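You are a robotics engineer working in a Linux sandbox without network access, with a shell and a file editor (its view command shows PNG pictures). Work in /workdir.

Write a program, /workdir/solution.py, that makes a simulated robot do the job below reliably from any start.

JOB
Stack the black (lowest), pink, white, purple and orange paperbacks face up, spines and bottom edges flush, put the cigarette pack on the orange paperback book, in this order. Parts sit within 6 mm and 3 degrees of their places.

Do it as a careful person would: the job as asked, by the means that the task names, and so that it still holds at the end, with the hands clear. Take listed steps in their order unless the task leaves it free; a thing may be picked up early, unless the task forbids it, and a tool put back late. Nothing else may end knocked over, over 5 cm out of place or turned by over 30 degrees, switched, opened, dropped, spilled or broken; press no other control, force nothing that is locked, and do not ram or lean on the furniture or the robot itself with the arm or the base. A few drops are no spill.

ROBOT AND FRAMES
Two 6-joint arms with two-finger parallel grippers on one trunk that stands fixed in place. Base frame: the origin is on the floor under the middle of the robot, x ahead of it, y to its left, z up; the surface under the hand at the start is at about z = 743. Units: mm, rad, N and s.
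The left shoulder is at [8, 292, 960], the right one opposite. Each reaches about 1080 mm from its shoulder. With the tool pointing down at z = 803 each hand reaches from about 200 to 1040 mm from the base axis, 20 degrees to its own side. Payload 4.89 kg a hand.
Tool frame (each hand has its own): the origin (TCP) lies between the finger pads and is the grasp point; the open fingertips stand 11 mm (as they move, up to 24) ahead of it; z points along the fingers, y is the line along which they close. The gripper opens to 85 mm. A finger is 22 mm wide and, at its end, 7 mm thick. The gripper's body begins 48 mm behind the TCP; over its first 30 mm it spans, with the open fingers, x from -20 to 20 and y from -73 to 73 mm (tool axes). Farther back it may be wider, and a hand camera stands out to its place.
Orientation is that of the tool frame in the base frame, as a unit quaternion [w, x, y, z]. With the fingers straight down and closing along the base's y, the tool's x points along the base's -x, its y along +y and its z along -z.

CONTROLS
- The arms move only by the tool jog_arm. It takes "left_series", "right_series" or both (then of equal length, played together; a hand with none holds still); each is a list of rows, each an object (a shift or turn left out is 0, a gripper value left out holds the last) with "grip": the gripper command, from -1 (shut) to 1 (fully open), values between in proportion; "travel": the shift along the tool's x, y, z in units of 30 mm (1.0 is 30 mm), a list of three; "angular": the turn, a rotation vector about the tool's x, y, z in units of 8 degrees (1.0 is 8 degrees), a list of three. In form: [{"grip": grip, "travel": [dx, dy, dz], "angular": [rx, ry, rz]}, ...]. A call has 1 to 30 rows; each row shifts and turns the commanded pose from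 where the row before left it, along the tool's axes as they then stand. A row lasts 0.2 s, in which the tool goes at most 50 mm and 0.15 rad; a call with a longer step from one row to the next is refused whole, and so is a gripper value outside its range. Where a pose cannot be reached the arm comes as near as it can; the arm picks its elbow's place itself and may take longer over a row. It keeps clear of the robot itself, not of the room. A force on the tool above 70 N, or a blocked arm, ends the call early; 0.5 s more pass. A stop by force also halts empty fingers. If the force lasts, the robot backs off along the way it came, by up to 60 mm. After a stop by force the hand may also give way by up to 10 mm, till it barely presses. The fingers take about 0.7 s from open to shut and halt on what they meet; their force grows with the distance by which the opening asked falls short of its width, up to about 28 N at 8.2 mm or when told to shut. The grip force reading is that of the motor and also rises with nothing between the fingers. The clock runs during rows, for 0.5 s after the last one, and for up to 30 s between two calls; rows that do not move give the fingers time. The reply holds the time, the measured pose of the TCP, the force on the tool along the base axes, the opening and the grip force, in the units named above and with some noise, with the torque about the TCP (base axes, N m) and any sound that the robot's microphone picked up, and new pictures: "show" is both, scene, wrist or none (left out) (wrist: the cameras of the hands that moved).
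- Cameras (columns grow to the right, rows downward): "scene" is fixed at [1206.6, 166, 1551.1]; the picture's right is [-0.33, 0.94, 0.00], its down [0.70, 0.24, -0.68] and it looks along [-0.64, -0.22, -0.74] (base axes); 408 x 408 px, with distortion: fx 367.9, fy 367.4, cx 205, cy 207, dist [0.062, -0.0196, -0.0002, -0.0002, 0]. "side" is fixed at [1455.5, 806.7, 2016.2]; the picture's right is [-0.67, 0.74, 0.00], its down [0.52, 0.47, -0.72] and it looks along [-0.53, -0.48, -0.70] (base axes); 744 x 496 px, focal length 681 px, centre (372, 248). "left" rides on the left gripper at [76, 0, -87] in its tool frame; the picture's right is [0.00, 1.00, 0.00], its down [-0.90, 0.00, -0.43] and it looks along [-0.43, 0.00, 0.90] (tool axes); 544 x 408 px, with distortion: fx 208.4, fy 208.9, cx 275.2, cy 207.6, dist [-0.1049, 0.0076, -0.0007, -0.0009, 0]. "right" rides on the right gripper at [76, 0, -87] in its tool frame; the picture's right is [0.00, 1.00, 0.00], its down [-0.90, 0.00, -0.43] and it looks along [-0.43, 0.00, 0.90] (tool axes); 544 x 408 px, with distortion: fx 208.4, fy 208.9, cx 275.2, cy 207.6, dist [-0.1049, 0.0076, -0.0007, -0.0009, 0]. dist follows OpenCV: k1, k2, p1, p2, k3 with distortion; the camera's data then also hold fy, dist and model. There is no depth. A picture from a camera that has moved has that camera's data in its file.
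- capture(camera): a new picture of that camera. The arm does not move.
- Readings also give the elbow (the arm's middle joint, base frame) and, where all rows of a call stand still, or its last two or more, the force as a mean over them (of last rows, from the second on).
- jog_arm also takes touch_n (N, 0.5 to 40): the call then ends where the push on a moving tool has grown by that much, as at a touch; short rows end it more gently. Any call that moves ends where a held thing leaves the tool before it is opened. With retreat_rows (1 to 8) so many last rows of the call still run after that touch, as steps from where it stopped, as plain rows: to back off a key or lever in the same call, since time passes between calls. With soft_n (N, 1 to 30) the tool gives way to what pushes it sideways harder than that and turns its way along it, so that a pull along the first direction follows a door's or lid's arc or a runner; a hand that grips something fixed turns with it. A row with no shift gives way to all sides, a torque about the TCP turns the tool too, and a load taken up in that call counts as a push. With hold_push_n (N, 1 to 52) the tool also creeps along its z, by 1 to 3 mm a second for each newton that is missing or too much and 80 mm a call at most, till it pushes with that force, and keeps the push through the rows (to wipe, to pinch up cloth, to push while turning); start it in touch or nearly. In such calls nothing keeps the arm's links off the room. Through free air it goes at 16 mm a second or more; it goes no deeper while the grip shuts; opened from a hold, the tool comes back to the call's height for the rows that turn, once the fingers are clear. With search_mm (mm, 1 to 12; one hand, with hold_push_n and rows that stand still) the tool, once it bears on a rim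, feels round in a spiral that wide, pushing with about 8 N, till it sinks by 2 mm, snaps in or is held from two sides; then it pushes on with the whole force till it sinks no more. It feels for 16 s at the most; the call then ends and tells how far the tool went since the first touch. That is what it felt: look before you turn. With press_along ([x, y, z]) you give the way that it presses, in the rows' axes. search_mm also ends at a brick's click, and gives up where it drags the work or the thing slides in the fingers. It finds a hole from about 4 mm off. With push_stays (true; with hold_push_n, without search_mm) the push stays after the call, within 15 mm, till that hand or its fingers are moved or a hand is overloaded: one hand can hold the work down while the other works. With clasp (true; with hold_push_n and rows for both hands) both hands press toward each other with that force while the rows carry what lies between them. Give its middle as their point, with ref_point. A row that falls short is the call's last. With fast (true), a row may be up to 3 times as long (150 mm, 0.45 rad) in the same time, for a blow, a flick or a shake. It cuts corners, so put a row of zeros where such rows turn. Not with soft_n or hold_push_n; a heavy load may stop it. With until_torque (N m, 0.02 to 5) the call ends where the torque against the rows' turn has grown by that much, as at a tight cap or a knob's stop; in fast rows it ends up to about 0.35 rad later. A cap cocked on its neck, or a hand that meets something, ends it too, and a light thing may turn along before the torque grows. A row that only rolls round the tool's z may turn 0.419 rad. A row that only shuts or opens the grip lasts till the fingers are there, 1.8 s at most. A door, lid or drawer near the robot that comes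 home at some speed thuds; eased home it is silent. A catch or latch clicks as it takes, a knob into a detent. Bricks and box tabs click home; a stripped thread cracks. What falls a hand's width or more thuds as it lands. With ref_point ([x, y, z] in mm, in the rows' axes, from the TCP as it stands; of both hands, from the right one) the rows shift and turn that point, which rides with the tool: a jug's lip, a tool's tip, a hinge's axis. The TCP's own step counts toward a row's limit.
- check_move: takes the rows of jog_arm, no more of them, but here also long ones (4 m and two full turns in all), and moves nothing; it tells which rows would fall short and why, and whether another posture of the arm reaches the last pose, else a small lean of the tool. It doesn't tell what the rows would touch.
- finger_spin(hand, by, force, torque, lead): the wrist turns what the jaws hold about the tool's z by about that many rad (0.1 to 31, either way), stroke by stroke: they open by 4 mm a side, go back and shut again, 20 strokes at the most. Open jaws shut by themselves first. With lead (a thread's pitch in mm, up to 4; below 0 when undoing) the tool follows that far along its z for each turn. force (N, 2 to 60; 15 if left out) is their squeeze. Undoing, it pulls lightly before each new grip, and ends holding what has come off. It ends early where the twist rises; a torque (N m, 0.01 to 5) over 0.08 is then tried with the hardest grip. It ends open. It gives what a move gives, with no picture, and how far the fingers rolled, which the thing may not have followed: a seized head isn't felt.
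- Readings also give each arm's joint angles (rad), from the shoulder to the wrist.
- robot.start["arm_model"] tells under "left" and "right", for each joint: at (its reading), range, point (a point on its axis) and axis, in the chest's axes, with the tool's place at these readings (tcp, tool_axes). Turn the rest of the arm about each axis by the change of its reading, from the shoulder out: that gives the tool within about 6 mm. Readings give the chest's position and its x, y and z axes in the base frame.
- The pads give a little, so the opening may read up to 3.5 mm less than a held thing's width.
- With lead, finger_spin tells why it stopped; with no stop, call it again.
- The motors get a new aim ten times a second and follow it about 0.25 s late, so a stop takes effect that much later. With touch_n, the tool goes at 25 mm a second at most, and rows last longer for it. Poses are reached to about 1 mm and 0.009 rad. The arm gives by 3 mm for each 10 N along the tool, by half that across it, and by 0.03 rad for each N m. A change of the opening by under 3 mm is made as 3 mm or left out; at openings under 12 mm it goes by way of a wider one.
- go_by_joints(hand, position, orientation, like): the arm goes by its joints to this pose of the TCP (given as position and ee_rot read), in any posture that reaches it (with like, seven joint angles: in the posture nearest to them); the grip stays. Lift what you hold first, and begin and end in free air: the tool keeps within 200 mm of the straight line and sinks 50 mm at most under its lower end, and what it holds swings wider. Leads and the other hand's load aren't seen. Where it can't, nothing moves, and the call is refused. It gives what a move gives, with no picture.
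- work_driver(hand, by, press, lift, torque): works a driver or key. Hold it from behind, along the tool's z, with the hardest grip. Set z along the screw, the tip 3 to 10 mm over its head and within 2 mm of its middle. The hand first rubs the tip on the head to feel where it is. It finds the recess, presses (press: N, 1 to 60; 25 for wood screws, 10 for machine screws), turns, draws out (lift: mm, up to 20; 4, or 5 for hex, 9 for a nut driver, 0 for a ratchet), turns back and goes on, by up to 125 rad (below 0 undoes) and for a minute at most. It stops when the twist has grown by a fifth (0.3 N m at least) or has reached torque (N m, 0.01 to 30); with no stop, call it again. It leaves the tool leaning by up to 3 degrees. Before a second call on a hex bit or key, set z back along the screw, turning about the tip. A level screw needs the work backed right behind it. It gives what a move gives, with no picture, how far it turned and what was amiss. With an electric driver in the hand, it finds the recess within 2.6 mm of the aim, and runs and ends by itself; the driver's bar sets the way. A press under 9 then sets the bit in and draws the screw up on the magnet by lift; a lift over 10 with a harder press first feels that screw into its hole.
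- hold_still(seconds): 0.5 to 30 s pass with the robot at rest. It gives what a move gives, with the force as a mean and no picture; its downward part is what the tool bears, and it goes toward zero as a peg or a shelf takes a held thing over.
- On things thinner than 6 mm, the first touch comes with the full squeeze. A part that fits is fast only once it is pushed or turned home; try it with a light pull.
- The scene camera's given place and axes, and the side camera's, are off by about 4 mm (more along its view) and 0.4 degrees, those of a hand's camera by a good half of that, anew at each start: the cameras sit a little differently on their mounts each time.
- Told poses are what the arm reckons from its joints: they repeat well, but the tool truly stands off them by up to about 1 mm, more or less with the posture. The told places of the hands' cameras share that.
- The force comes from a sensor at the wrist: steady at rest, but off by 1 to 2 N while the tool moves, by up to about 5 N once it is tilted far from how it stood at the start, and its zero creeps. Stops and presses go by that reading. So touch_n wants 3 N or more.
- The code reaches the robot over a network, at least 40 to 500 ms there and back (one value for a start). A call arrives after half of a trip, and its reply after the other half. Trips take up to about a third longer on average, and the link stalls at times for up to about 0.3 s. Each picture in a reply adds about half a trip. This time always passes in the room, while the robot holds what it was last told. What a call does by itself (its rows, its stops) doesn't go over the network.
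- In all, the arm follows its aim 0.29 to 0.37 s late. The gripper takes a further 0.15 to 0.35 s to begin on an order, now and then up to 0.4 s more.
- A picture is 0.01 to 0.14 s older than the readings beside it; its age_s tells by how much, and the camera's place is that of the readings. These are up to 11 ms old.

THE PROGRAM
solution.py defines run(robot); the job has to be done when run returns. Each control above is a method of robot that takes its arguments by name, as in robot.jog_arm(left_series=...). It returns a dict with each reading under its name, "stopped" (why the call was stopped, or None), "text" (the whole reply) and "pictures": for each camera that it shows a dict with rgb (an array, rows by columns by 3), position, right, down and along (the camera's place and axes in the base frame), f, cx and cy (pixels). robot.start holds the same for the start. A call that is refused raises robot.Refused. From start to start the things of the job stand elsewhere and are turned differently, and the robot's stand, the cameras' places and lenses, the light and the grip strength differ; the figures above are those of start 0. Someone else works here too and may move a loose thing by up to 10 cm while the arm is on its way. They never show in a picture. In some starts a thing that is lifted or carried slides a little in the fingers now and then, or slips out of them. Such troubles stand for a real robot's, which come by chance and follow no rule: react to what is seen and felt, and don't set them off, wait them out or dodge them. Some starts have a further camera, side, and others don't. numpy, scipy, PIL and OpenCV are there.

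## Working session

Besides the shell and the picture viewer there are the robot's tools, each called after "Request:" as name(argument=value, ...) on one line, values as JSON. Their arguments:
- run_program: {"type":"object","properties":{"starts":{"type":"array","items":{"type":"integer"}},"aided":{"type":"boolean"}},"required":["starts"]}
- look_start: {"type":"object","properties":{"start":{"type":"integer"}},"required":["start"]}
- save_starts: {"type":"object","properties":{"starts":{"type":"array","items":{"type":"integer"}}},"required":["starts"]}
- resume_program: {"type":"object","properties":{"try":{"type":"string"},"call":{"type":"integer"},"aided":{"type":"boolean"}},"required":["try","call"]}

Start 0 reads:
clock: 0.0
left_position: [555.5, 73.8, 1088.2]
left_ee_rot: [0.0, 0.0, 1.0, 0.0]
left_force: [0.0, 0.0, 0.0]
left_wrist_torque: [0.0, 0.0, 0.0]
left_gripper_width: 85.2
left_gripper_force: 0.0
left_joint angles: [0.386, 0.237, 0.0, 1.443, 1.681, 1.571, 0.386]
left_elbow: [150.1, 375.9, 1372.9]
right_position: [508.8, -380.2, 990.4]
right_ee_rot: [0.0, 0.0, 1.0, 0.0]
right_force: [0.0, 0.0, 0.0]
right_wrist_torque: [0.0, 0.0, 0.0]
right_gripper_width: 85.2
right_gripper_force: 0.2
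right_joint angles: [-0.213, -0.073, 0.0, 2.04, 1.967, 1.571, -0.213]
right_elbow: [31.1, -407.0, 1384.0]
chest position: [-0.0, -0.0, 959.9]
chest axes: [[1.0, 0.0, 0.0], [0.0, 1.0, 0.0], [0.0, 0.0, 1.0]]
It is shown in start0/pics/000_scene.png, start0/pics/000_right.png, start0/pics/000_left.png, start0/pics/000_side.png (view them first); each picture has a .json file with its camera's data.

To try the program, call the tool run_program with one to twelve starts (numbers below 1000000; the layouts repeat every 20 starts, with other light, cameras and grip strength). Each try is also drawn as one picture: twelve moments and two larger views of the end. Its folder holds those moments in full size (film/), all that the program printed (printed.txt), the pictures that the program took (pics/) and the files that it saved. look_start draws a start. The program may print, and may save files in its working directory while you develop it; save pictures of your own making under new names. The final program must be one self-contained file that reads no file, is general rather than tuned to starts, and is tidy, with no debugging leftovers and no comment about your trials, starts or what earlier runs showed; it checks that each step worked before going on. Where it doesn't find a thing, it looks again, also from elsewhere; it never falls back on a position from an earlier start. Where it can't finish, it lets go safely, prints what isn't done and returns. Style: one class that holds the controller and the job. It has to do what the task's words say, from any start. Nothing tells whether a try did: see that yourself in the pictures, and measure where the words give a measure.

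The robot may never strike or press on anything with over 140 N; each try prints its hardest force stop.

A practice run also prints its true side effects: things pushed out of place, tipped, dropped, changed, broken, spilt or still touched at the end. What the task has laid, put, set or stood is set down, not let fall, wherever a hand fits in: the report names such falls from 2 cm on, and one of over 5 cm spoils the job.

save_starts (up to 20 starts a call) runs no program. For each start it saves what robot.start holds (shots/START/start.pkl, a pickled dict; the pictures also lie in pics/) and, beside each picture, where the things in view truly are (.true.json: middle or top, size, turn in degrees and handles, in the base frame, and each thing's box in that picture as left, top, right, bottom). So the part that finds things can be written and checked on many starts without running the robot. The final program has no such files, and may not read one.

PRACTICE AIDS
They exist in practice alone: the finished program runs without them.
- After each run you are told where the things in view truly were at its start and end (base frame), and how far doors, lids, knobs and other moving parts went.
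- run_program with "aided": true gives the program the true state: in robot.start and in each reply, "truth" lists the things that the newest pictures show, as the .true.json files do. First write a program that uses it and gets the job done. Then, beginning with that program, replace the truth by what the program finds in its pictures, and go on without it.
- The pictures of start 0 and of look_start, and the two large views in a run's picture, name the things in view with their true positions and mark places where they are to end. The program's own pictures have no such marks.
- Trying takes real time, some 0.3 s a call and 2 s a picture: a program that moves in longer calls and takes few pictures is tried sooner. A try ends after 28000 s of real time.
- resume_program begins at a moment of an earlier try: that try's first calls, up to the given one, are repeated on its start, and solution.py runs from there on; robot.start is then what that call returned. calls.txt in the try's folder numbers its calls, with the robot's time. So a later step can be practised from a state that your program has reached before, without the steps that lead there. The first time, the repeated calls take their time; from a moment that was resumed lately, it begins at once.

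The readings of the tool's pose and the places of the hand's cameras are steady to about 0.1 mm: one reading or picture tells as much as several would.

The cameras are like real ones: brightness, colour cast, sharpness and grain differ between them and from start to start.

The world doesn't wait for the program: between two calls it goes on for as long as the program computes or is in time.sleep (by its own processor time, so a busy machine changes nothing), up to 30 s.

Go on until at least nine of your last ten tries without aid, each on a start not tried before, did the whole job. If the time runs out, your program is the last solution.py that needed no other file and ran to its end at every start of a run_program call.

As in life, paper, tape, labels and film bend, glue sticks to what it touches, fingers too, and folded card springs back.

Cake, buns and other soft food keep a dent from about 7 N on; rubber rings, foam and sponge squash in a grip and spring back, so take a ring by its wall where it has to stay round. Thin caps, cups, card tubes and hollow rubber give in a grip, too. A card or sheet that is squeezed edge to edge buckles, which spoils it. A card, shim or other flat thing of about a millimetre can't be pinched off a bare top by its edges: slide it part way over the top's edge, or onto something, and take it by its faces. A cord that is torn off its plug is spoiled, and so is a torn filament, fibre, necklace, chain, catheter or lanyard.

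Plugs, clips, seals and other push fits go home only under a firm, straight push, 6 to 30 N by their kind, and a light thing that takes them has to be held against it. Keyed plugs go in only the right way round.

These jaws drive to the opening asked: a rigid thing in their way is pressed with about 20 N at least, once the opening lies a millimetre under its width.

```bash
cd /workdir; ls -laR . | head -50; for f in start0/pics/*.json; do echo $f; cat $f; echo; done; nproc; free -g; python3 -c "import numpy, scipy, cv2, PIL; print(numpy.__version__, scipy.__version__, cv2.__version__, PIL.__version__)"; python3 --version
```

```text
.:
total 16
drwxr-xr-x  4 agent agent 4096 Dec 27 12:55 .
drwxr-xr-x 22 root  root  4096 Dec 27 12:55 ..
drwxr-xr-x  2 agent agent 4096 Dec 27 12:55 pics
drwxr-xr-x  3 agent agent 4096 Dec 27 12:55 start0

./pics:
total 8
drwxr-xr-x 2 agent agent 4096 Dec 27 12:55 .
drwxr-xr-x 4 agent agent 4096 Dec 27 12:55 ..

./start0:
total 12
drwxr-xr-x 3 agent agent 4096 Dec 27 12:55 .
drwxr-xr-x 4 agent agent 4096 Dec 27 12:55 ..
drwxr-xr-x 2 agent agent 4096 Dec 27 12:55 pics

./start0/pics:
total 1492
drwxr-xr-x 2 agent agent   4096 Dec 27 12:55 .
drwxr-xr-x 3 agent agent   4096 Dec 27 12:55 ..
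-rw-r--r-- 1 agent agent    269 Jan  1  1970 000_left.json
-rw-r--r-- 1 agent agent 336938 Jan  1  1970 000_left.png
-rw-r--r-- 1 agent agent    274 Jan  1  1970 000_right.json
-rw-r--r-- 1 agent agent 299758 Jan  1  1970 000_right.png
-rw-r--r-- 1 agent agent    275 Jan  1  1970 000_scene.json
-rw-r--r-- 1 agent agent 242141 Jan  1  1970 000_scene.png
-rw-r--r-- 1 agent agent    195 Jan  1  1970 000_side.json
-rw-r--r-- 1 agent agent 613822 Jan  1  1970 000_side.png
start0/pics/000_left.json
{"position": [479.3, 73.4, 1175.3], "right": [0.0004, 1.0, -0.0007], "down": [0.903, -0.0, 0.4296], "along": [0.4296, -0.0007, -0.903], "f": 208.4, "cx": 275.2, "cy": 207.6, "fy": 208.9, "dist": [-0.1049, 0.0076, -0.0007, -0.0009, 0], "model": "radial", "age_s": 0.036}
start0/pics/000_right.json
{"position": [433.7, -380.9, 1076.5], "right": [0.0004, 1.0, -0.0006], "down": [0.903, -0.0001, 0.4298], "along": [0.4298, -0.0007, -0.903], "f": 208.4, "cx": 275.2, "cy": 207.6, "fy": 208.9, "dist": [-0.1049, 0.0076, -0.0007, -0.0009, 0], "model": "radial", "age_s": 0.028}
start0/pics/000_scene.json
{"position": [1206.6, 166.0, 1551.1], "right": [-0.3287, 0.9444, 0.0], "down": [0.6965, 0.2424, -0.6753], "along": [-0.6378, -0.222, -0.7375], "f": 367.9, "cx": 205.0, "cy": 207.0, "fy": 367.4, "dist": [0.062, -0.0196, -0.0002, -0.0002, 0], "model": "radial", "age_s": 0.035}
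start0/pics/000_side.json
{"position": [1455.5, 806.7, 2016.2], "right": [-0.6711, 0.7413, 0.0], "down": [0.516, 0.4671, -0.718], "along": [-0.5323, -0.4819, -0.6961], "f": 681.4, "cx": 372.0, "cy": 248.0, "age_s": 0.032}
2
               total        used        free      shared  buff/cache   available
Mem:               3           0           3           0           0           3
Swap:              0           0           0
2.3.5 1.16.1 4.12.0 12.3.0
Python 3.13.15
```

View /workdir/start0/pics/000_scene.png

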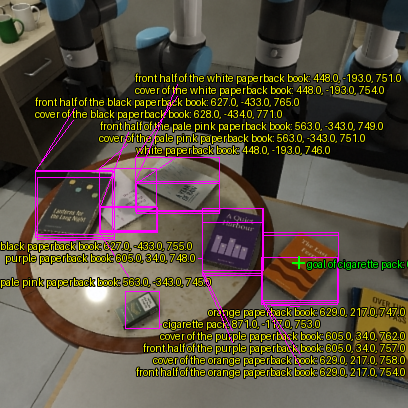

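View /workdir/start0/pics/000_right.png

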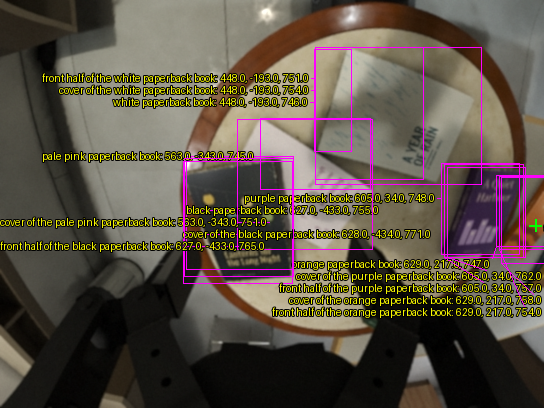

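View /workdir/start0/pics/000_left.png

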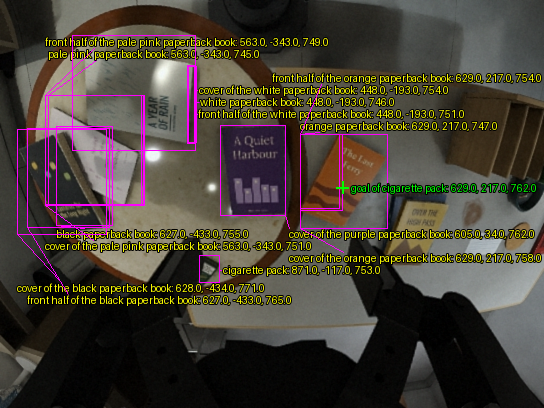

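View /workdir/start0/pics/000_side.png

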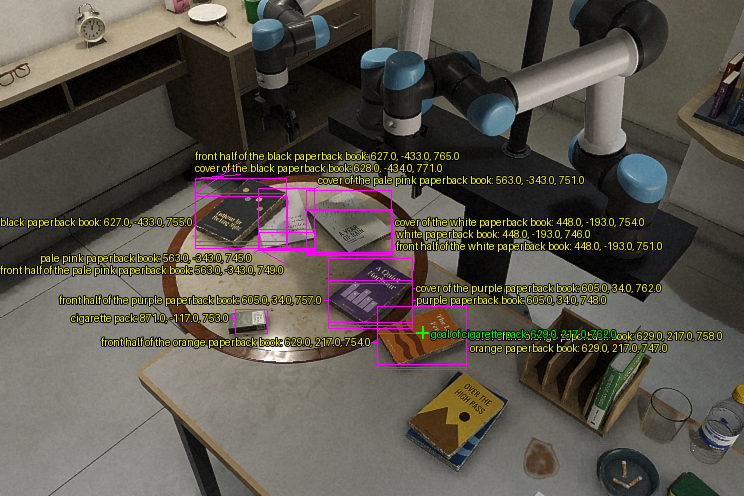

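Request:
save_starts(starts=[0,1,2,3,4,5,6,7,8,9,10,11,12,13,14,15,16,17,18,19])

```text
shots/0: start.pkl, pics/000_scene.true.json, pics/000_right.true.json, pics/000_left.true.json, pics/000_side.true.json
shots/1: start.pkl, pics/000_scene.true.json, pics/000_right.true.json, pics/000_left.true.json, pics/000_side.true.json
shots/2: start.pkl, pics/000_scene.true.json, pics/000_right.true.json, pics/000_left.true.json, pics/000_side.true.json
shots/3: start.pkl, pics/000_scene.true.json, pics/000_right.true.json, pics/000_left.true.json, pics/000_side.true.json
shots/4: start.pkl, pics/000_scene.true.json, pics/000_right.true.json, pics/000_left.true.json, pics/000_side.true.json
shots/5: start.pkl, pics/000_scene.true.json, pics/000_right.true.json, pics/000_left.true.json, pics/000_side.true.json
shots/6: start.pkl, pics/000_scene.true.json, pics/000_right.true.json, pics/000_left.true.json, pics/000_side.true.json
shots/7: start.pkl, pics/000_scene.true.json, pics/000_right.true.json, pics/000_left.true.json, pics/000_side.true.json
shots/8: start.pkl, pics/000_scene.true.json, pics/000_right.true.json, pics/000_left.true.json, pics/000_side.true.json
shots/9: start.pkl, pics/000_scene.true.json, pics/000_right.true.json, pics/000_left.true.json, pics/000_side.true.json
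shots/10: start.pkl, pics/000_scene.true.json, pics/000_right.true.json, pics/000_left.true.json, pics/000_side.true.json
shots/11: start.pkl, pics/000_scene.true.json, pics/000_right.true.json, pics/000_left.true.json, pics/000_side.true.json
shots/12: start.pkl, pics/000_scene.true.json, pics/000_right.true.json, pics/000_left.true.json, pics/000_side.true.json
shots/13: start.pkl, pics/000_scene.true.json, pics/000_right.true.json, pics/000_left.true.json, pics/000_side.true.json
shots/14: start.pkl, pics/000_scene.true.json, pics/000_right.true.json, pics/000_left.true.json, pics/000_side.true.json
shots/15: start.pkl, pics/000_scene.true.json, pics/000_right.true.json, pics/000_left.true.json, pics/000_side.true.json
shots/16: start.pkl, pics/000_scene.true.json, pics/000_right.true.json, pics/000_left.true.json, pics/000_side.true.json
shots/17: start.pkl, pics/000_scene.true.json, pics/000_right.true.json, pics/000_left.true.json, pics/000_side.true.json
shots/18: start.pkl, pics/000_scene.true.json, pics/000_right.true.json, pics/000_left.true.json, pics/000_side.true.json
shots/19: start.pkl, pics/000_scene.true.json, pics/000_right.true.json, pics/000_left.true.json, pics/000_side.true.json
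```

```bash
cd /workdir; ls -R shots/0 shots/1; cat shots/0/pics/000_scene.true.json; echo; python3 -c "
import pickle
s=pickle.load(open('shots/0/start.pkl','rb'))
for k,v in s.items():
    if k=='pictures':
        for c,p in v.items(): print(c,{a:(b.shape if hasattr(b,'shape') and b.ndim==3 else b) for a,b in p.items()})
    else: print(k,':',v)
"
```

```text
shots/0:
pics
start.pkl

shots/0/pics:
000_left.json
000_left.png
000_left.true.json
000_right.json
000_right.png
000_right.true.json
000_scene.json
000_scene.png
000_scene.true.json
000_side.json
000_side.png
000_side.true.json

shots/1:
pics
start.pkl

shots/1/pics:
000_left.json
000_left.png
000_left.true.json
000_right.json
000_right.png
000_right.true.json
000_scene.json
000_scene.png
000_scene.true.json
000_side.json
000_side.png
000_side.true.json
{"time_s": 0.0, "things": [{"name": "black paperback book", "centre": [627.0, -433.0, 755.0], "size": [140.0, 232.0, 10.0], "yaw": 99.0, "tilt": 3, "foot_top_z": [743.0, 768.0], "box": [37, 177, 114, 239]}, {"name": "pale pink paperback book", "centre": [563.0, -343.0, 745.0], "size": [140.0, 219.0, 4.0], "yaw": 149.0, "tilt": 0, "foot_top_z": [743.0, 747.0], "box": [99, 207, 157, 232]}, {"name": "white paperback book", "centre": [448.0, -193.0, 746.0], "size": [142.0, 218.0, 6.0], "yaw": 167.0, "tilt": 0, "foot_top_z": [743.0, 749.0], "box": [136, 183, 219, 213]}, {"name": "purple paperback book", "centre": [605.0, 34.0, 748.0], "size": [120.0, 186.0, 10.0], "yaw": 92.0, "tilt": 0, "foot_top_z": [743.0, 753.0], "box": [202, 222, 262, 275]}, {"name": "orange paperback book", "centre": [629.0, 217.0, 747.0], "size": [111.0, 178.0, 8.0], "yaw": 67.0, "tilt": 0, "foot_top_z": [743.0, 751.0], "box": [261, 257, 337, 304]}, {"name": "cigarette pack", "centre": [871.0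, -117.0, 753.0], "size": [46.0, 76.0, 21.0], "yaw": -128.0, "tilt": 0, "foot_top_z": [743.0, 764.0], "box": [125, 291, 159, 328]}, {"name": "cover of the pale pink paperback book", "centre": [563.0, -343.0, 751.0], "handles": [[505.0, -308.0, 752.0]], "moves": "turns", "axis": [0.51, 0.86, 0.0], "pivot": [623.0, -379.0, 752.0], "now": -0.0, "shut_open": [0.0, 180.0], "box": [99, 168, 156, 230]}, {"name": "front half of the pale pink paperback book", "centre": [563.0, -343.0, 749.0], "handles": [[505.0, -308.0, 749.0]], "moves": "turns", "axis": [0.51, 0.86, 0.0], "pivot": [623.0, -379.0, 747.0], "now": -0.0, "shut_open": [0.0, 180.0], "box": [100, 206, 156, 231]}, {"name": "cover of the black paperback book", "centre": [628.0, -434.0, 771.0], "handles": [[617.0, -367.0, 774.0]], "moves": "turns", "axis": [0.99, 0.16, -0.04], "pivot": [639.0, -503.0, 769.0], "now": -0.0, "shut_open": [0.0, 180.0], "box": [35, 170, 112, 234]}, {"name": "front half of the black paperback book", "centre": [627.0, -433.0, 765.0], "handles": [[617.0, -366.0, 767.0]], "moves": "turns", "axis": [0.99, 0.16, -0.04], "pivot": [638.0, -502.0, 758.0], "now": -0.0, "shut_open": [0.0, 180.0], "box": [35, 171, 114, 237]}, {"name": "cover of the white paperback book", "centre": [448.0, -193.0, 754.0], "handles": [[381.0, -178.0, 755.0]], "moves": "turns", "axis": [0.22, 0.98, 0.0], "pivot": [517.0, -208.0, 755.0], "now": -0.0, "shut_open": [0.0, 180.0], "box": [135, 157, 219, 210]}, {"name": "front half of the white paperback book", "centre": [448.0, -193.0, 751.0], "handles": [[381.0, -178.0, 751.0]], "moves": "turns", "axis": [0.22, 0.98, 0.0], "pivot": [517.0, -208.0, 749.0], "now": -0.0, "shut_open": [0.0, 180.0], "box": [135, 181, 219, 211]}, {"name": "cover of the purple paperback book", "centre":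 [605.0, 34.0, 762.0], "handles": [[603.0, 92.0, 763.0]], "moves": "turns", "axis": [1.0, 0.03, 0.0], "pivot": [607.0, -26.0, 763.0], "now": -0.0, "shut_open": [0.0, 180.0], "box": [202, 208, 263, 270]}, {"name": "front half of the purple paperback book", "centre": [605.0, 34.0, 757.0], "handles": [[603.0, 92.0, 757.0]], "moves": "turns", "axis": [1.0, 0.03, 0.0], "pivot": [607.0, -26.0, 753.0], "now": -0.0, "shut_open": [0.0, 180.0], "box": [202, 208, 262, 273]}, {"name": "cover of the orange paperback book", "centre": [629.0, 217.0, 758.0], "handles": [[650.0, 266.0, 759.0]], "moves": "turns", "axis": [0.92, -0.39, 0.0], "pivot": [608.0, 165.0, 759.0], "now": -0.0, "shut_open": [0.0, 180.0], "box": [262, 232, 338, 300]}, {"name": "front half of the orange paperback book", "centre": [629.0, 217.0, 754.0], "handles": [[650.0, 266.0, 754.0]], "moves": "turns", "axis": [0.92, -0.39, 0.0], "pivot": [608.0, 165.0, 751.0], "now": -0.0, "shut_open": [0.0, 180.0], "box": [262, 235, 338, 302]}]}
stopped : None
text : clock: 0.0
left_position: [555.5, 73.8, 1088.2]
left_ee_rot: [0.0, 0.0, 1.0, 0.0]
left_force: [0.0, 0.0, 0.0]
left_wrist_torque: [0.0, 0.0, 0.0]
left_gripper_width: 85.2
left_gripper_force: 0.0
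left_joint angles: [0.386, 0.237, 0.0, 1.443, 1.681, 1.571, 0.386]
left_elbow: [150.1, 375.9, 1372.9]
right_position: [508.8, -380.2, 990.4]
right_ee_rot: [0.0, 0.0, 1.0, 0.0]
right_force: [0.0, 0.0, 0.0]
right_wrist_torque: [0.0, 0.0, 0.0]
right_gripper_width: 85.2
right_gripper_force: 0.2
right_joint angles: [-0.213, -0.073, 0.0, 2.04, 1.967, 1.571, -0.213]
right_elbow: [31.1, -407.0, 1384.0]
chest position: [-0.0, -0.0, 959.9]
chest axes: [[1.0, 0.0, 0.0], [0.0, 1.0, 0.0], [0.0, 0.0, 1.0]]
clock : 0.0
left_position : [555.5, 73.8, 1088.2]
left_ee_rot : [0.0, 0.0, 1.0, 0.0]
left_force : [0.0, 0.0, 0.0]
left_wrist_torque : [0.0, 0.0, 0.0]
left_gripper_width : 85.2
left_gripper_force : 0.0
left_joint angles : [0.386, 0.237, 0.0, 1.443, 1.681, 1.571, 0.386]
left_elbow : [150.1, 375.9, 1372.9]
right_position : [508.8, -380.2, 990.4]
right_ee_rot : [0.0, 0.0, 1.0, 0.0]
right_force : [0.0, 0.0, 0.0]
right_wrist_torque : [0.0, 0.0, 0.0]
right_gripper_width : 85.2
right_gripper_force : 0.2
right_joint angles : [-0.213, -0.073, 0.0, 2.04, 1.967, 1.571, -0.213]
right_elbow : [31.1, -407.0, 1384.0]
chest position : [-0.0, -0.0, 959.9]
chest axes : [[1.0, 0.0, 0.0], [0.0, 1.0, 0.0], [0.0, 0.0, 1.0]]
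scene {'position': array([1206.6,  166. , 1551.1]), 'right': array([-0.3287,  0.9444,  0.    ]), 'down': array([ 0.6965,  0.2424, -0.6753]), 'along': array([-0.6378, -0.222 , -0.7375]), 'f': 367.9, 'cx': 205.0, 'cy': 207.0, 'fy': 367.4, 'dist': array([ 0.062 , -0.0196, -0.0002, -0.0002,  0.    ]), 'model': 'radial', 'age_s': 0.035, 'rgb': (408, 408, 3)}
right {'position': array([ 433.7, -380.9, 1076.5]), 'right': array([ 4.e-04,  1.e+00, -6.e-04]), 'down': array([ 9.030e-01, -1.000e-04,  4.298e-01]), 'along': array([ 4.298e-01, -7.000e-04, -9.030e-01]), 'f': 208.4, 'cx': 275.2, 'cy': 207.6, 'fy': 208.9, 'dist': array([-0.1049,  0.0076, -0.0007, -0.0009,  0.    ]), 'model': 'radial', 'age_s': 0.028, 'rgb': (408, 544, 3)}
left {'position': array([ 479.3,   73.4, 1175.3]), 'right': array([ 4.e-04,  1.e+00, -7.e-04]), 'down': array([ 0.903 , -0.    ,  0.4296]), 'along': array([ 4.296e-01, -7.000e-04, -9.030e-01]), 'f': 208.4, 'cx': 275.2, 'cy': 207.6, 'fy': 208.9, 'dist': array([-0.1049,  0.0076, -0.0007, -0.0009,  0.    ]), 'model': 'radial', 'age_s': 0.036, 'rgb': (408, 544, 3)}
side {'position': array([1455.5,  806.7, 2016.2]), 'right': array([-0.6711,  0.7413,  0.    ]), 'down': array([ 0.516 ,  0.4671, -0.718 ]), 'along': array([-0.5323, -0.4819, -0.6961]), 'f': 681.4, 'cx': 372.0, 'cy': 248.0, 'age_s': 0.032, 'rgb': (496, 744, 3)}
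arm_model : {'left': {'at': [0.38624, 0.23754, 0.0, 1.44286, 1.68023, 1.57062, 0.38642], 'range': [[-2.96706, 2.96706], [-1.65806, 1.95477], [0.0, 0.0], [0.03491, 2.86234], [-1.15192, 4.76475], [-2.96706, 2.96706], [-3.05433, 3.05433]], 'point': [[60.0, 420.0, 0.0], [8.0, 292.2, 0.0], [8.0, 292.2, 0.0], [150.0, 375.8, 413.1], [510.9, 229.1, 370.2], [463.1, 111.4, 370.2], [555.7, 73.7, 270.2]], 'axis': [[0.0, 0.0, -1.0], [0.3767, 0.9263, 0.0], [0.0, 0.0, 0.0], [0.3767, 0.9263, 0.0], [-0.3767, -0.9263, 0.0], [0.9263, -0.3767, -0.0001], [0.0002, 0.0002, 1.0]], 'slides': [False, False, False, False, False, False, False], 'tcp': [555.7, 73.7, 128.1], 'tool_axes': [[-1.0, -0.0001, 0.0002], [-0.0001, 1.0, -0.0002], [-0.0002, -0.0002, -1.0]]}, 'right': {'at': [-0.2131, -0.07383, 0.0, 2.04099, 1.96699, 1.5708, -0.21328], 'range': [[-2.96706, 2.96706], [-1.65806, 1.95477], [0.0, 0.0], [0.03491, 2.86234], [-1.15192, 4.76475], [-2.96706, 2.96706], [-3.05433, 3.05433]], 'point': [[60.0, -420.0, 0.0], [89.2, -285.1, 0.0], [89.2, -285.1, 0.0], [30.8, -406.5, 423.8], [384.3, -483.0, 272.5], [411.2, -358.9, 272.5], [508.9, -380.1, 172.5]], 'axis': [[0.0, 0.0, 1.0], [0.2116, 0.9774, 0.0], [0.0, 0.0, 0.0], [0.2116, 0.9774, 0.0], [-0.2116, -0.9774, 0.0], [-0.9774, 0.2116, 0.0002], [-0.0002, 0.0, -1.0]], 'slides': [False, False, False, False, False, False, False], 'tcp': [508.8, -380.1, 30.5], 'tool_axes': [[-1.0, -0.0001, 0.0002], [-0.0001, 1.0, 0.0], [-0.0002, 0.0, -1.0]]}}
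```

```bash
cd /workdir; mkdir -p dev; cat > dev/lay.py <<'E'
import json,glob,pickle,sys
import numpy as np
def truth(i):
    T={}
    for f in glob.glob(f'/workdir/shots/{i}/pics/*.true.json'):
        for t in json.load(open(f))['things']:
            T[t['name']]=t
    return T
if __name__=='__main__':
  for i in range(20):
    s=pickle.load(open(f'shots/{i}/start.pkl','rb'))
    T=truth(i)
    print('---',i,list(s['pictures']),'chest',s['chest position'],'L',s['left_position'],'R',s['right_position'], s['arm_model']['left']['point'][0], s['pictures']['scene']['position'], s['pictures']['scene']['rgb'].shape,s['pictures']['left']['rgb'].shape, s['pictures']['left']['f'])
    for n,t in T.items():
        if n.startswith('cover') or n.startswith('front half'): continue
        c=T.get('cover of the '+n)
        print('  ',n.ljust(28),t.get('centre'),t.get('size'),t.get('yaw'),t.get('tilt'),t.get('foot_top_z'), c and c['centre'][2])
E
python3 dev/lay.py
```

```text
--- 0 ['scene', 'right', 'left', 'side'] chest [-0.0, -0.0, 959.9] L [555.5, 73.8, 1088.2] R [508.8, -380.2, 990.4] [60.0, 420.0, 0.0] [1206.6  166.  1551.1] (408, 408, 3) (408, 544, 3) 208.4
   black paperback book         [627.0, -433.0, 755.0] [140.0, 232.0, 10.0] 99.0 3 [743.0, 768.0] 771.0
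   pale pink paperback book     [563.0, -343.0, 745.0] [140.0, 219.0, 4.0] 149.0 0 [743.0, 747.0] 751.0
   white paperback book         [448.0, -193.0, 746.0] [142.0, 218.0, 6.0] 167.0 0 [743.0, 749.0] 754.0
   purple paperback book        [605.0, 34.0, 748.0] [120.0, 186.0, 10.0] 92.0 0 [743.0, 753.0] 762.0
   orange paperback book        [629.0, 217.0, 747.0] [111.0, 178.0, 8.0] 67.0 0 [743.0, 751.0] 758.0
   cigarette pack               [871.0, -117.0, 753.0] [46.0, 76.0, 21.0] -128.0 0 [743.0, 764.0] None
--- 1 ['scene', 'right', 'left', 'side'] chest [-0.1, -0.1, 959.9] L [595.8, 271.9, 1067.2] R [590.4, -353.3, 1025.9] [60.0, 420.0, 0.0] [1046.1  627.4 1352.6] (408, 408, 3) (408, 544, 3) 208.4
   black paperback book         [578.0, -283.0, 755.0] [140.0, 232.0, 10.0] 104.0 3 [743.0, 768.0] 771.0
   pale pink paperback book     [506.0, -199.0, 745.0] [140.0, 219.0, 4.0] 154.0 0 [743.0, 747.0] 751.0
   white paperback book         [411.0, -42.0, 746.0] [142.0, 218.0, 6.0] 161.0 0 [743.0, 749.0] None
   purple paperback book        [522.0, 209.0, 748.0] [120.0, 186.0, 10.0] -84.0 0 [743.0, 753.0] 762.0
   orange paperback book        [525.0, 391.0, 747.0] [111.0, 178.0, 8.0] -87.0 0 [743.0, 751.0] 758.0
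   cigarette pack               [764.0, -20.0, 753.0] [46.0, 76.0, 21.0] 65.0 0 [743.0, 764.0] None
--- 2 ['scene', 'right', 'left', 'side'] chest [0.1, 0.1, 959.9] L [531.9, 177.2, 1003.9] R [675.0, -269.1, 1022.8] [60.0, 420.0, 0.0] [1375.7  839.8 1572.7] (408, 408, 3) (408, 544, 3) 208.4
   black paperback book         [729.0, -242.0, 755.0] [140.0, 232.0, 10.0] 108.0 3 [743.0, 768.0] 771.0
   pale pink paperback book     [652.0, -163.0, 745.0] [140.0, 219.0, 4.0] 158.0 0 [743.0, 747.0] 751.0
   white paperback book         [463.0, -63.0, 746.0] [142.0, 218.0, 6.0] 165.0 0 [743.0, 749.0] 754.0
   purple paperback book        [651.0, 176.0, 748.0] [120.0, 186.0, 10.0] 78.0 0 [743.0, 753.0] 762.0
   orange paperback book        [580.0, 413.0, 747.0] [111.0, 178.0, 8.0] -144.0 0 [743.0, 751.0] 758.0
   cigarette pack               [870.0, 63.0, 753.0] [46.0, 76.0, 21.0] 149.0 0 [743.0, 764.0] None
--- 3 ['scene', 'right', 'left', 'side'] chest [0.1, -0.1, 960.0] L [606.8, 232.7, 1061.2] R [547.5, -234.1, 1058.7] [60.0, 420.0, 0.0] [1201.   271.6 1532.8] (408, 408, 3) (408, 544, 3) 208.4
   black paperback book         [618.0, -244.0, 755.0] [140.0, 232.0, 10.0] 91.0 3 [743.0, 768.0] 771.0
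   pale pink paperback book     [568.0, -145.0, 745.0] [140.0, 219.0, 4.0] 141.0 0 [743.0, 747.0] 751.0
   white paperback book         [429.0, -7.0, 746.0] [142.0, 218.0, 6.0] 150.0 0 [743.0, 749.0] 754.0
   purple paperback book        [565.0, 211.0, 748.0] [120.0, 186.0, 10.0] 91.0 0 [743.0, 753.0] 762.0
   orange paperback book        [581.0, 397.0, 747.0] [111.0, 178.0, 8.0] 126.0 0 [743.0, 751.0] 758.0
   cigarette pack               [853.0, 59.0, 753.0] [46.0, 76.0, 21.0] 143.0 0 [743.0, 764.0] None
--- 4 ['scene', 'right', 'left', 'side'] chest [0.0, -0.1, 959.9] L [551.7, 97.0, 1083.9] R [660.0, -381.8, 1051.2] [60.0, 420.0, 0.0] [1226.4 -215.  1538.5] (408, 408, 3) (408, 544, 3) 208.4
   black paperback book         [595.0, -384.0, 755.0] [140.0, 232.0, 10.0] 88.0 3 [743.0, 768.0] 771.0
   pale pink paperback book     [550.0, -283.0, 745.0] [140.0, 219.0, 4.0] 138.0 0 [743.0, 747.0] 751.0
   white paperback book         [410.0, -159.0, 746.0] [142.0, 218.0, 6.0] 157.0 0 [743.0, 749.0] 754.0
   purple paperback book        [618.0, 16.0, 748.0] [120.0, 186.0, 10.0] -5.0 0 [743.0, 753.0] 762.0
   orange paperback book        [603.0, 295.0, 747.0] [111.0, 178.0, 8.0] 72.0 0 [743.0, 751.0] 758.0
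   cigarette pack               [851.0, 2.0, 753.0] [46.0, 76.0, 21.0] -158.0 0 [743.0, 764.0] None
--- 5 ['scene', 'right', 'left', 'side'] chest [-0.0, 0.1, 960.0] L [606.6, 206.3, 1071.2] R [566.5, -243.2, 1049.4] [60.0, 420.0, 0.0] [1651.1  190.8 1615.7] (408, 408, 3) (408, 544, 3) 208.4
   black paperback book         [691.0, -293.0, 755.0] [140.0, 232.0, 10.0] 93.0 3 [743.0, 768.0] 771.0
   pale pink paperback book     [638.0, -196.0, 745.0] [140.0, 219.0, 4.0] 143.0 0 [743.0, 747.0] 751.0
   white paperback book         [477.0, -45.0, 746.0] [142.0, 218.0, 6.0] 152.0 0 [743.0, 749.0] 754.0
   purple paperback book        [620.0, 208.0, 748.0] [120.0, 186.0, 10.0] 75.0 0 [743.0, 753.0] 762.0
   orange paperback book        [659.0, 392.0, 747.0] [111.0, 178.0, 8.0] 83.0 0 [743.0, 751.0] 758.0
   cigarette pack               [833.0, 13.0, 753.0] [46.0, 76.0, 21.0] 49.0 0 [743.0, 764.0] None
--- 6 ['scene', 'right', 'left', 'side'] chest [-0.1, -0.1, 960.1] L [503.2, 246.8, 1069.5] R [532.9, -174.2, 1027.5] [60.0, 420.0, 0.0] [ 991.8 -580.6 1441.5] (408, 408, 3) (408, 544, 3) 208.4
   black paperback book         [753.0, -227.0, 755.0] [140.0, 232.0, 10.0] 92.0 3 [743.0, 768.0] 771.0
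   pale pink paperback book     [701.0, -129.0, 745.0] [140.0, 219.0, 4.0] 142.0 0 [743.0, 747.0] 751.0
   white paperback book         [604.0, 11.0, 746.0] [142.0, 218.0, 6.0] 153.0 0 [743.0, 749.0] 754.0
   purple paperback book        [702.0, 221.0, 748.0] [120.0, 186.0, 10.0] 91.0 0 [743.0, 753.0] 762.0
   orange paperback book        [810.0, 433.0, 747.0] [111.0, 178.0, 8.0] -6.0 0 [743.0, 751.0] None
   cigarette pack               [971.0, 129.0, 753.0] [46.0, 76.0, 21.0] 32.0 0 [743.0, 764.0] None
--- 7 ['scene', 'right', 'left', 'side'] chest [-0.2, 0.1, 959.9] L [631.9, 206.3, 1075.7] R [536.4, -162.0, 1085.7] [60.0, 420.0, 0.0] [1165.2  171.  1656.2] (408, 408, 3) (408, 544, 3) 208.4
   black paperback book         [657.0, -237.0, 755.0] [140.0, 232.0, 10.0] 82.0 3 [743.0, 768.0] 771.0
   pale pink paperback book     [621.0, -132.0, 745.0] [140.0, 219.0, 4.0] 132.0 0 [743.0, 747.0] 751.0
   white paperback book         [460.0, -9.0, 746.0] [142.0, 218.0, 6.0] 157.0 0 [743.0, 749.0] 754.0
   purple paperback book        [622.0, 204.0, 748.0] [120.0, 186.0, 10.0] 95.0 0 [743.0, 753.0] 762.0
   orange paperback book        [673.0, 416.0, 747.0] [111.0, 178.0, 8.0] -145.0 0 [743.0, 751.0] 758.0
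   cigarette pack               [837.0, 38.0, 753.0] [46.0, 76.0, 21.0] -36.0 0 [743.0, 764.0] None
--- 8 ['scene', 'right', 'left', 'side'] chest [-0.2, 0.1, 960.1] L [543.7, 137.1, 1056.0] R [515.0, -221.4, 1091.2] [60.0, 420.0, 0.0] [1326.9  158.6 1418.8] (408, 408, 3) (408, 544, 3) 208.4
   black paperback book         [667.0, -286.0, 755.0] [140.0, 232.0, 10.0] 117.0 3 [743.0, 768.0] 771.0
   pale pink paperback book     [578.0, -219.0, 745.0] [140.0, 219.0, 4.0] 167.0 0 [743.0, 747.0] 751.0
   white paperback book         [410.0, -109.0, 746.0] [142.0, 218.0, 6.0] 157.0 0 [743.0, 749.0] 754.0
   purple paperback book        [556.0, 121.0, 748.0] [120.0, 186.0, 10.0] 87.0 0 [743.0, 753.0] 762.0
   orange paperback book        [568.0, 343.0, 747.0] [111.0, 178.0, 8.0] 179.0 0 [743.0, 751.0] 758.0
   cigarette pack               [856.0, 43.0, 753.0] [46.0, 76.0, 21.0] -144.0 0 [743.0, 764.0] None
--- 9 ['scene', 'right', 'left', 'side'] chest [-0.1, 0.1, 960.0] L [539.6, 151.3, 1091.0] R [550.7, -332.0, 1053.9] [60.0, 420.0, 0.0] [ 876.1  480.2 1662.3] (408, 408, 3) (408, 544, 3) 208.4
   black paperback book         [783.0, -365.0, 755.0] [140.0, 232.0, 10.0] 105.0 3 [743.0, 768.0] 771.0
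   pale pink paperback book     [709.0, -282.0, 745.0] [140.0, 219.0, 4.0] 155.0 0 [743.0, 747.0] 751.0
   white paperback book         [512.0, -149.0, 746.0] [142.0, 218.0, 6.0] 149.0 0 [743.0, 749.0] 754.0
   purple paperback book        [643.0, 76.0, 748.0] [120.0, 186.0, 10.0] 102.0 0 [743.0, 753.0] 762.0
   orange paperback book        [655.0, 319.0, 747.0] [111.0, 178.0, 8.0] 168.0 0 [743.0, 751.0] 758.0
   cigarette pack               [873.0, 54.0, 753.0] [46.0, 76.0, 21.0] 169.0 0 [743.0, 764.0] None
--- 10 ['scene', 'right', 'left', 'side'] chest [0.0, 0.1, 960.0] L [609.6, 190.0, 1093.7] R [624.5, -417.8, 1000.0] [60.0, 420.0, 0.0] [1270.8  295.6 1444.2] (408, 408, 3) (408, 544, 3) 208.4
   black paperback book         [606.0, -343.0, 755.0] [140.0, 232.0, 10.0] 88.0 3 [743.0, 768.0] 771.0
   pale pink paperback book     [560.0, -243.0, 745.0] [140.0, 219.0, 4.0] 138.0 0 [743.0, 747.0] 751.0
   white paperback book         [415.0, -110.0, 746.0] [142.0, 218.0, 6.0] 154.0 0 [743.0, 749.0] 754.0
   purple paperback book        [621.0, 77.0, 748.0] [120.0, 186.0, 10.0] -7.0 0 [743.0, 753.0] 762.0
   orange paperback book        [515.0, 362.0, 747.0] [111.0, 178.0, 8.0] -90.0 0 [743.0, 751.0] 758.0
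   cigarette pack               [793.0, -18.0, 753.0] [46.0, 76.0, 21.0] -104.0 0 [743.0, 764.0] None
--- 11 ['scene', 'right', 'left', 'side'] chest [0.1, 0.0, 960.1] L [549.6, 110.0, 1054.4] R [513.8, -393.8, 990.0] [60.0, 420.0, 0.0] [1159.6  568.2 1393.2] (408, 408, 3) (408, 544, 3) 208.4
   black paperback book         [664.0, -367.0, 755.0] [140.0, 232.0, 10.0] 100.0 3 [743.0, 768.0] 771.0
   pale pink paperback book     [598.0, -278.0, 745.0] [140.0, 219.0, 4.0] 150.0 0 [743.0, 747.0] 751.0
   white paperback book         [410.0, -158.0, 746.0] [142.0, 218.0, 6.0] 157.0 0 [743.0, 749.0] 754.0
   purple paperback book        [637.0, 31.0, 748.0] [120.0, 186.0, 10.0] -143.0 0 [743.0, 753.0] 762.0
   orange paperback book        [521.0, 313.0, 747.0] [111.0, 178.0, 8.0] 29.0 0 [743.0, 751.0] 758.0
   cigarette pack               [871.0, -84.0, 753.0] [46.0, 76.0, 21.0] -38.0 0 [743.0, 764.0] None
--- 12 ['scene', 'right', 'left', 'side'] chest [0.1, -0.1, 959.9] L [661.0, 142.9, 1013.1] R [552.5, -326.1, 1000.6] [60.0, 420.0, 0.0] [1114.2 -389.3 1597.4] (408, 408, 3) (408, 544, 3) 208.4
   black paperback book         [657.0, -356.0, 755.0] [140.0, 232.0, 10.0] 114.0 3 [743.0, 768.0] 771.0
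   pale pink paperback book     [572.0, -286.0, 745.0] [140.0, 219.0, 4.0] 164.0 0 [743.0, 747.0] 751.0
   white paperback book         [412.0, -158.0, 746.0] [142.0, 218.0, 6.0] 165.0 0 [743.0, 749.0] 754.0
   purple paperback book        [580.0, 75.0, 748.0] [120.0, 186.0, 10.0] 78.0 0 [743.0, 753.0] 762.0
   orange paperback book        [529.0, 315.0, 747.0] [111.0, 178.0, 8.0] -17.0 0 [743.0, 751.0] 758.0
   cigarette pack               [842.0, -80.0, 753.0] [46.0, 76.0, 21.0] 50.0 0 [743.0, 764.0] None
--- 13 ['scene', 'right', 'left', 'side'] chest [-0.1, -0.0, 960.0] L [654.8, 160.3, 1042.3] R [601.4, -353.5, 1005.0] [60.0, 420.0, 0.0] [1322.8 -108.7 1578.9] (408, 408, 3) (408, 544, 3) 208.4
   black paperback book         [824.0, -322.0, 755.0] [140.0, 232.0, 10.0] 102.0 3 [743.0, 768.0] 771.0
   pale pink paperback book     [756.0, -234.0, 745.0] [140.0, 219.0, 4.0] 152.0 0 [743.0, 747.0] 751.0
   white paperback book         [563.0, -90.0, 746.0] [142.0, 218.0, 6.0] 149.0 0 [743.0, 749.0] 754.0
   purple paperback book        [774.0, 79.0, 748.0] [120.0, 186.0, 10.0] 177.0 0 [743.0, 753.0] 762.0
   orange paperback book        [754.0, 348.0, 747.0] [111.0, 178.0, 8.0] -102.0 0 [743.0, 751.0] 758.0
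   cigarette pack               [956.0, 61.0, 753.0] [46.0, 76.0, 21.0] 115.0 0 [743.0, 764.0] None
--- 14 ['scene', 'right', 'left', 'side'] chest [0.0, 0.0, 960.0] L [550.2, 106.1, 1043.9] R [531.2, -299.7, 1077.1] [60.0, 420.0, 0.0] [1163.2 -586.3 1460. ] (408, 408, 3) (408, 544, 3) 208.4
   black paperback book         [680.0, -389.0, 755.0] [140.0, 232.0, 10.0] 101.0 3 [743.0, 768.0] 771.0
   pale pink paperback book     [613.0, -300.0, 745.0] [140.0, 219.0, 4.0] 151.0 0 [743.0, 747.0] 751.0
   white paperback book         [488.0, -159.0, 746.0] [142.0, 218.0, 6.0] 161.0 0 [743.0, 749.0] 754.0
   purple paperback book        [712.0, 52.0, 748.0] [120.0, 186.0, 10.0] 5.0 0 [743.0, 753.0] 762.0
   orange paperback book        [648.0, 293.0, 747.0] [111.0, 178.0, 8.0] 88.0 0 [743.0, 751.0] 758.0
   cigarette pack               [878.0, 6.0, 753.0] [46.0, 76.0, 21.0] 82.0 0 [743.0, 764.0] None
--- 15 ['scene', 'right', 'left', 'side'] chest [-0.0, -0.2, 960.3] L [530.9, 179.9, 1011.7] R [710.5, -296.6, 985.7] [60.0, 420.0, 0.0] [1295.3 -185.3 1505.9] (408, 408, 3) (408, 544, 3) 208.4
   black paperback book         [776.0, -267.0, 755.0] [140.0, 232.0, 10.0] 102.0 3 [743.0, 768.0] 771.0
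   pale pink paperback book     [707.0, -180.0, 745.0] [140.0, 219.0, 4.0] 152.0 0 [743.0, 747.0] 751.0
   white paperback book         [521.0, -47.0, 746.0] [142.0, 218.0, 6.0] 155.0 0 [743.0, 749.0] 754.0
   purple paperback book        [749.0, 174.0, 748.0] [120.0, 186.0, 10.0] -88.0 0 [743.0, 753.0] 762.0
   orange paperback book        [675.0, 365.0, 747.0] [111.0, 178.0, 8.0] 172.0 0 [743.0, 751.0] 758.0
   cigarette pack               [917.0, 32.0, 753.0] [46.0, 76.0, 21.0] 40.0 0 [743.0, 764.0] None
--- 16 ['scene', 'right', 'left', 'side'] chest [-0.1, -0.2, 960.1] L [609.4, 96.5, 992.2] R [563.0, -331.5, 1073.0] [60.0, 420.0, 0.0] [1250.1   29.5 1524.5] (408, 408, 3) (408, 544, 3) 208.4
   black paperback book         [590.0, -367.0, 755.0] [140.0, 232.0, 10.0] 90.0 3 [743.0, 768.0] 771.0
   pale pink paperback book     [540.0, -268.0, 745.0] [140.0, 219.0, 4.0] 140.0 0 [743.0, 747.0] 751.0
   white paperback book         [388.0, -136.0, 746.0] [142.0, 218.0, 6.0] 139.0 0 [743.0, 749.0] 754.0
   purple paperback book        [491.0, 113.0, 748.0] [120.0, 186.0, 10.0] 73.0 0 [743.0, 753.0] 762.0
   orange paperback book        [491.0, 308.0, 747.0] [111.0, 178.0, 8.0] -85.0 0 [743.0, 751.0] 758.0
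   cigarette pack               [795.0, -115.0, 753.0] [46.0, 76.0, 21.0] 66.0 0 [743.0, 764.0] None
   cigarette pack lid           [756.0, -99.0, 756.0] None None None None None
--- 17 ['scene', 'right', 'left', 'side'] chest [-0.1, -0.1, 960.2] L [531.0, 179.4, 1028.5] R [642.4, -332.2, 1045.3] [60.0, 420.0, 0.0] [1321.6 -114.7 1351.7] (408, 408, 3) (408, 544, 3) 208.4
   black paperback book         [593.0, -315.0, 755.0] [140.0, 232.0, 10.0] 96.0 3 [743.0, 768.0] 771.0
   pale pink paperback book     [534.0, -221.0, 745.0] [140.0, 219.0, 4.0] 146.0 0 [743.0, 747.0] 751.0
   white paperback book         [414.0, -98.0, 746.0] [142.0, 218.0, 6.0] 159.0 0 [743.0, 749.0] 754.0
   purple paperback book        [562.0, 129.0, 748.0] [120.0, 186.0, 10.0] 95.0 0 [743.0, 753.0] 762.0
   orange paperback book        [634.0, 310.0, 747.0] [111.0, 178.0, 8.0] -92.0 0 [743.0, 751.0] 758.0
   cigarette pack               [786.0, 80.0, 753.0] [46.0, 76.0, 21.0] 36.0 0 [743.0, 764.0] None
   cigarette pack lid           [761.0, 114.0, 756.0] None None None None None
--- 18 ['scene', 'right', 'left', 'side'] chest [-0.2, -0.0, 959.9] L [598.4, 262.2, 1012.4] R [661.6, -325.9, 1063.3] [60.0, 420.0, 0.0] [1285.8  306.4 1937.6] (408, 408, 3) (408, 544, 3) 208.4
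   black paperback book         [668.0, -282.0, 755.0] [140.0, 232.0, 10.0] 103.0 3 [743.0, 768.0] 771.0
   pale pink paperback book     [598.0, -195.0, 745.0] [140.0, 219.0, 4.0] 153.0 0 [743.0, 747.0] 751.0
   white paperback book         [410.0, -59.0, 746.0] [142.0, 218.0, 6.0] 157.0 0 [743.0, 749.0] None
   purple paperback book        [588.0, 160.0, 748.0] [120.0, 186.0, 10.0] 81.0 0 [743.0, 753.0] 762.0
   orange paperback book        [644.0, 394.0, 747.0] [111.0, 178.0, 8.0] -67.0 0 [743.0, 751.0] 758.0
   cigarette pack               [766.0, 188.0, 753.0] [46.0, 76.0, 21.0] -91.0 0 [743.0, 764.0] None
   cigarette pack lid           [808.0, 187.0, 756.0] None None None None None
--- 19 ['scene', 'right', 'left', 'side'] chest [-0.2, -0.1, 960.2] L [648.0, 238.8, 1047.1] R [662.2, -324.1, 1084.3] [60.0, 420.0, 0.0] [1261.1  213.2 1477.7] (408, 408, 3) (408, 544, 3) 208.4
   black paperback book         [583.0, -240.0, 755.0] [140.0, 232.0, 10.0] 97.0 3 [743.0, 768.0] 771.0
   pale pink paperback book     [523.0, -147.0, 745.0] [140.0, 219.0, 4.0] 147.0 0 [743.0, 747.0] 751.0
   white paperback book         [391.0, 2.0, 746.0] [142.0, 218.0, 6.0] 163.0 0 [743.0, 749.0] None
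   purple paperback book        [520.0, 234.0, 748.0] [120.0, 186.0, 10.0] 102.0 0 [743.0, 753.0] 762.0
   orange paperback book        [594.0, 443.0, 747.0] [111.0, 178.0, 8.0] 71.0 0 [743.0, 751.0] 758.0
   cigarette pack               [733.0, 100.0, 753.0] [46.0, 76.0, 21.0] -39.0 0 [743.0, 764.0] None
   cigarette pack lid           [760.0, 132.0, 756.0] None None None None None
```

```bash
cd /workdir; python3 -c "
import pickle,cv2,numpy as np
for g in range(0,20,4):
    rows=[]
    for i in range(g,g+4):
        s=pickle.load(open(f'shots/{i}/start.pkl','rb'))
        im=s['pictures']['side']['rgb'] if 'side' in s['pictures'] else s['pictures']['scene']['rgb']
        im=cv2.resize(im,(900,600),interpolation=cv2.INTER_CUBIC)[:,:,::-1].copy()
        cv2.putText(im,str(i),(10,30),0,1,(0,255,255),2)
        rows.append(im)
    cv2.imwrite(f'dev/side_{g}.png',np.vstack([np.hstack(rows[:2]),np.hstack(rows[2:])]))
"
```

```text
(no output)
```

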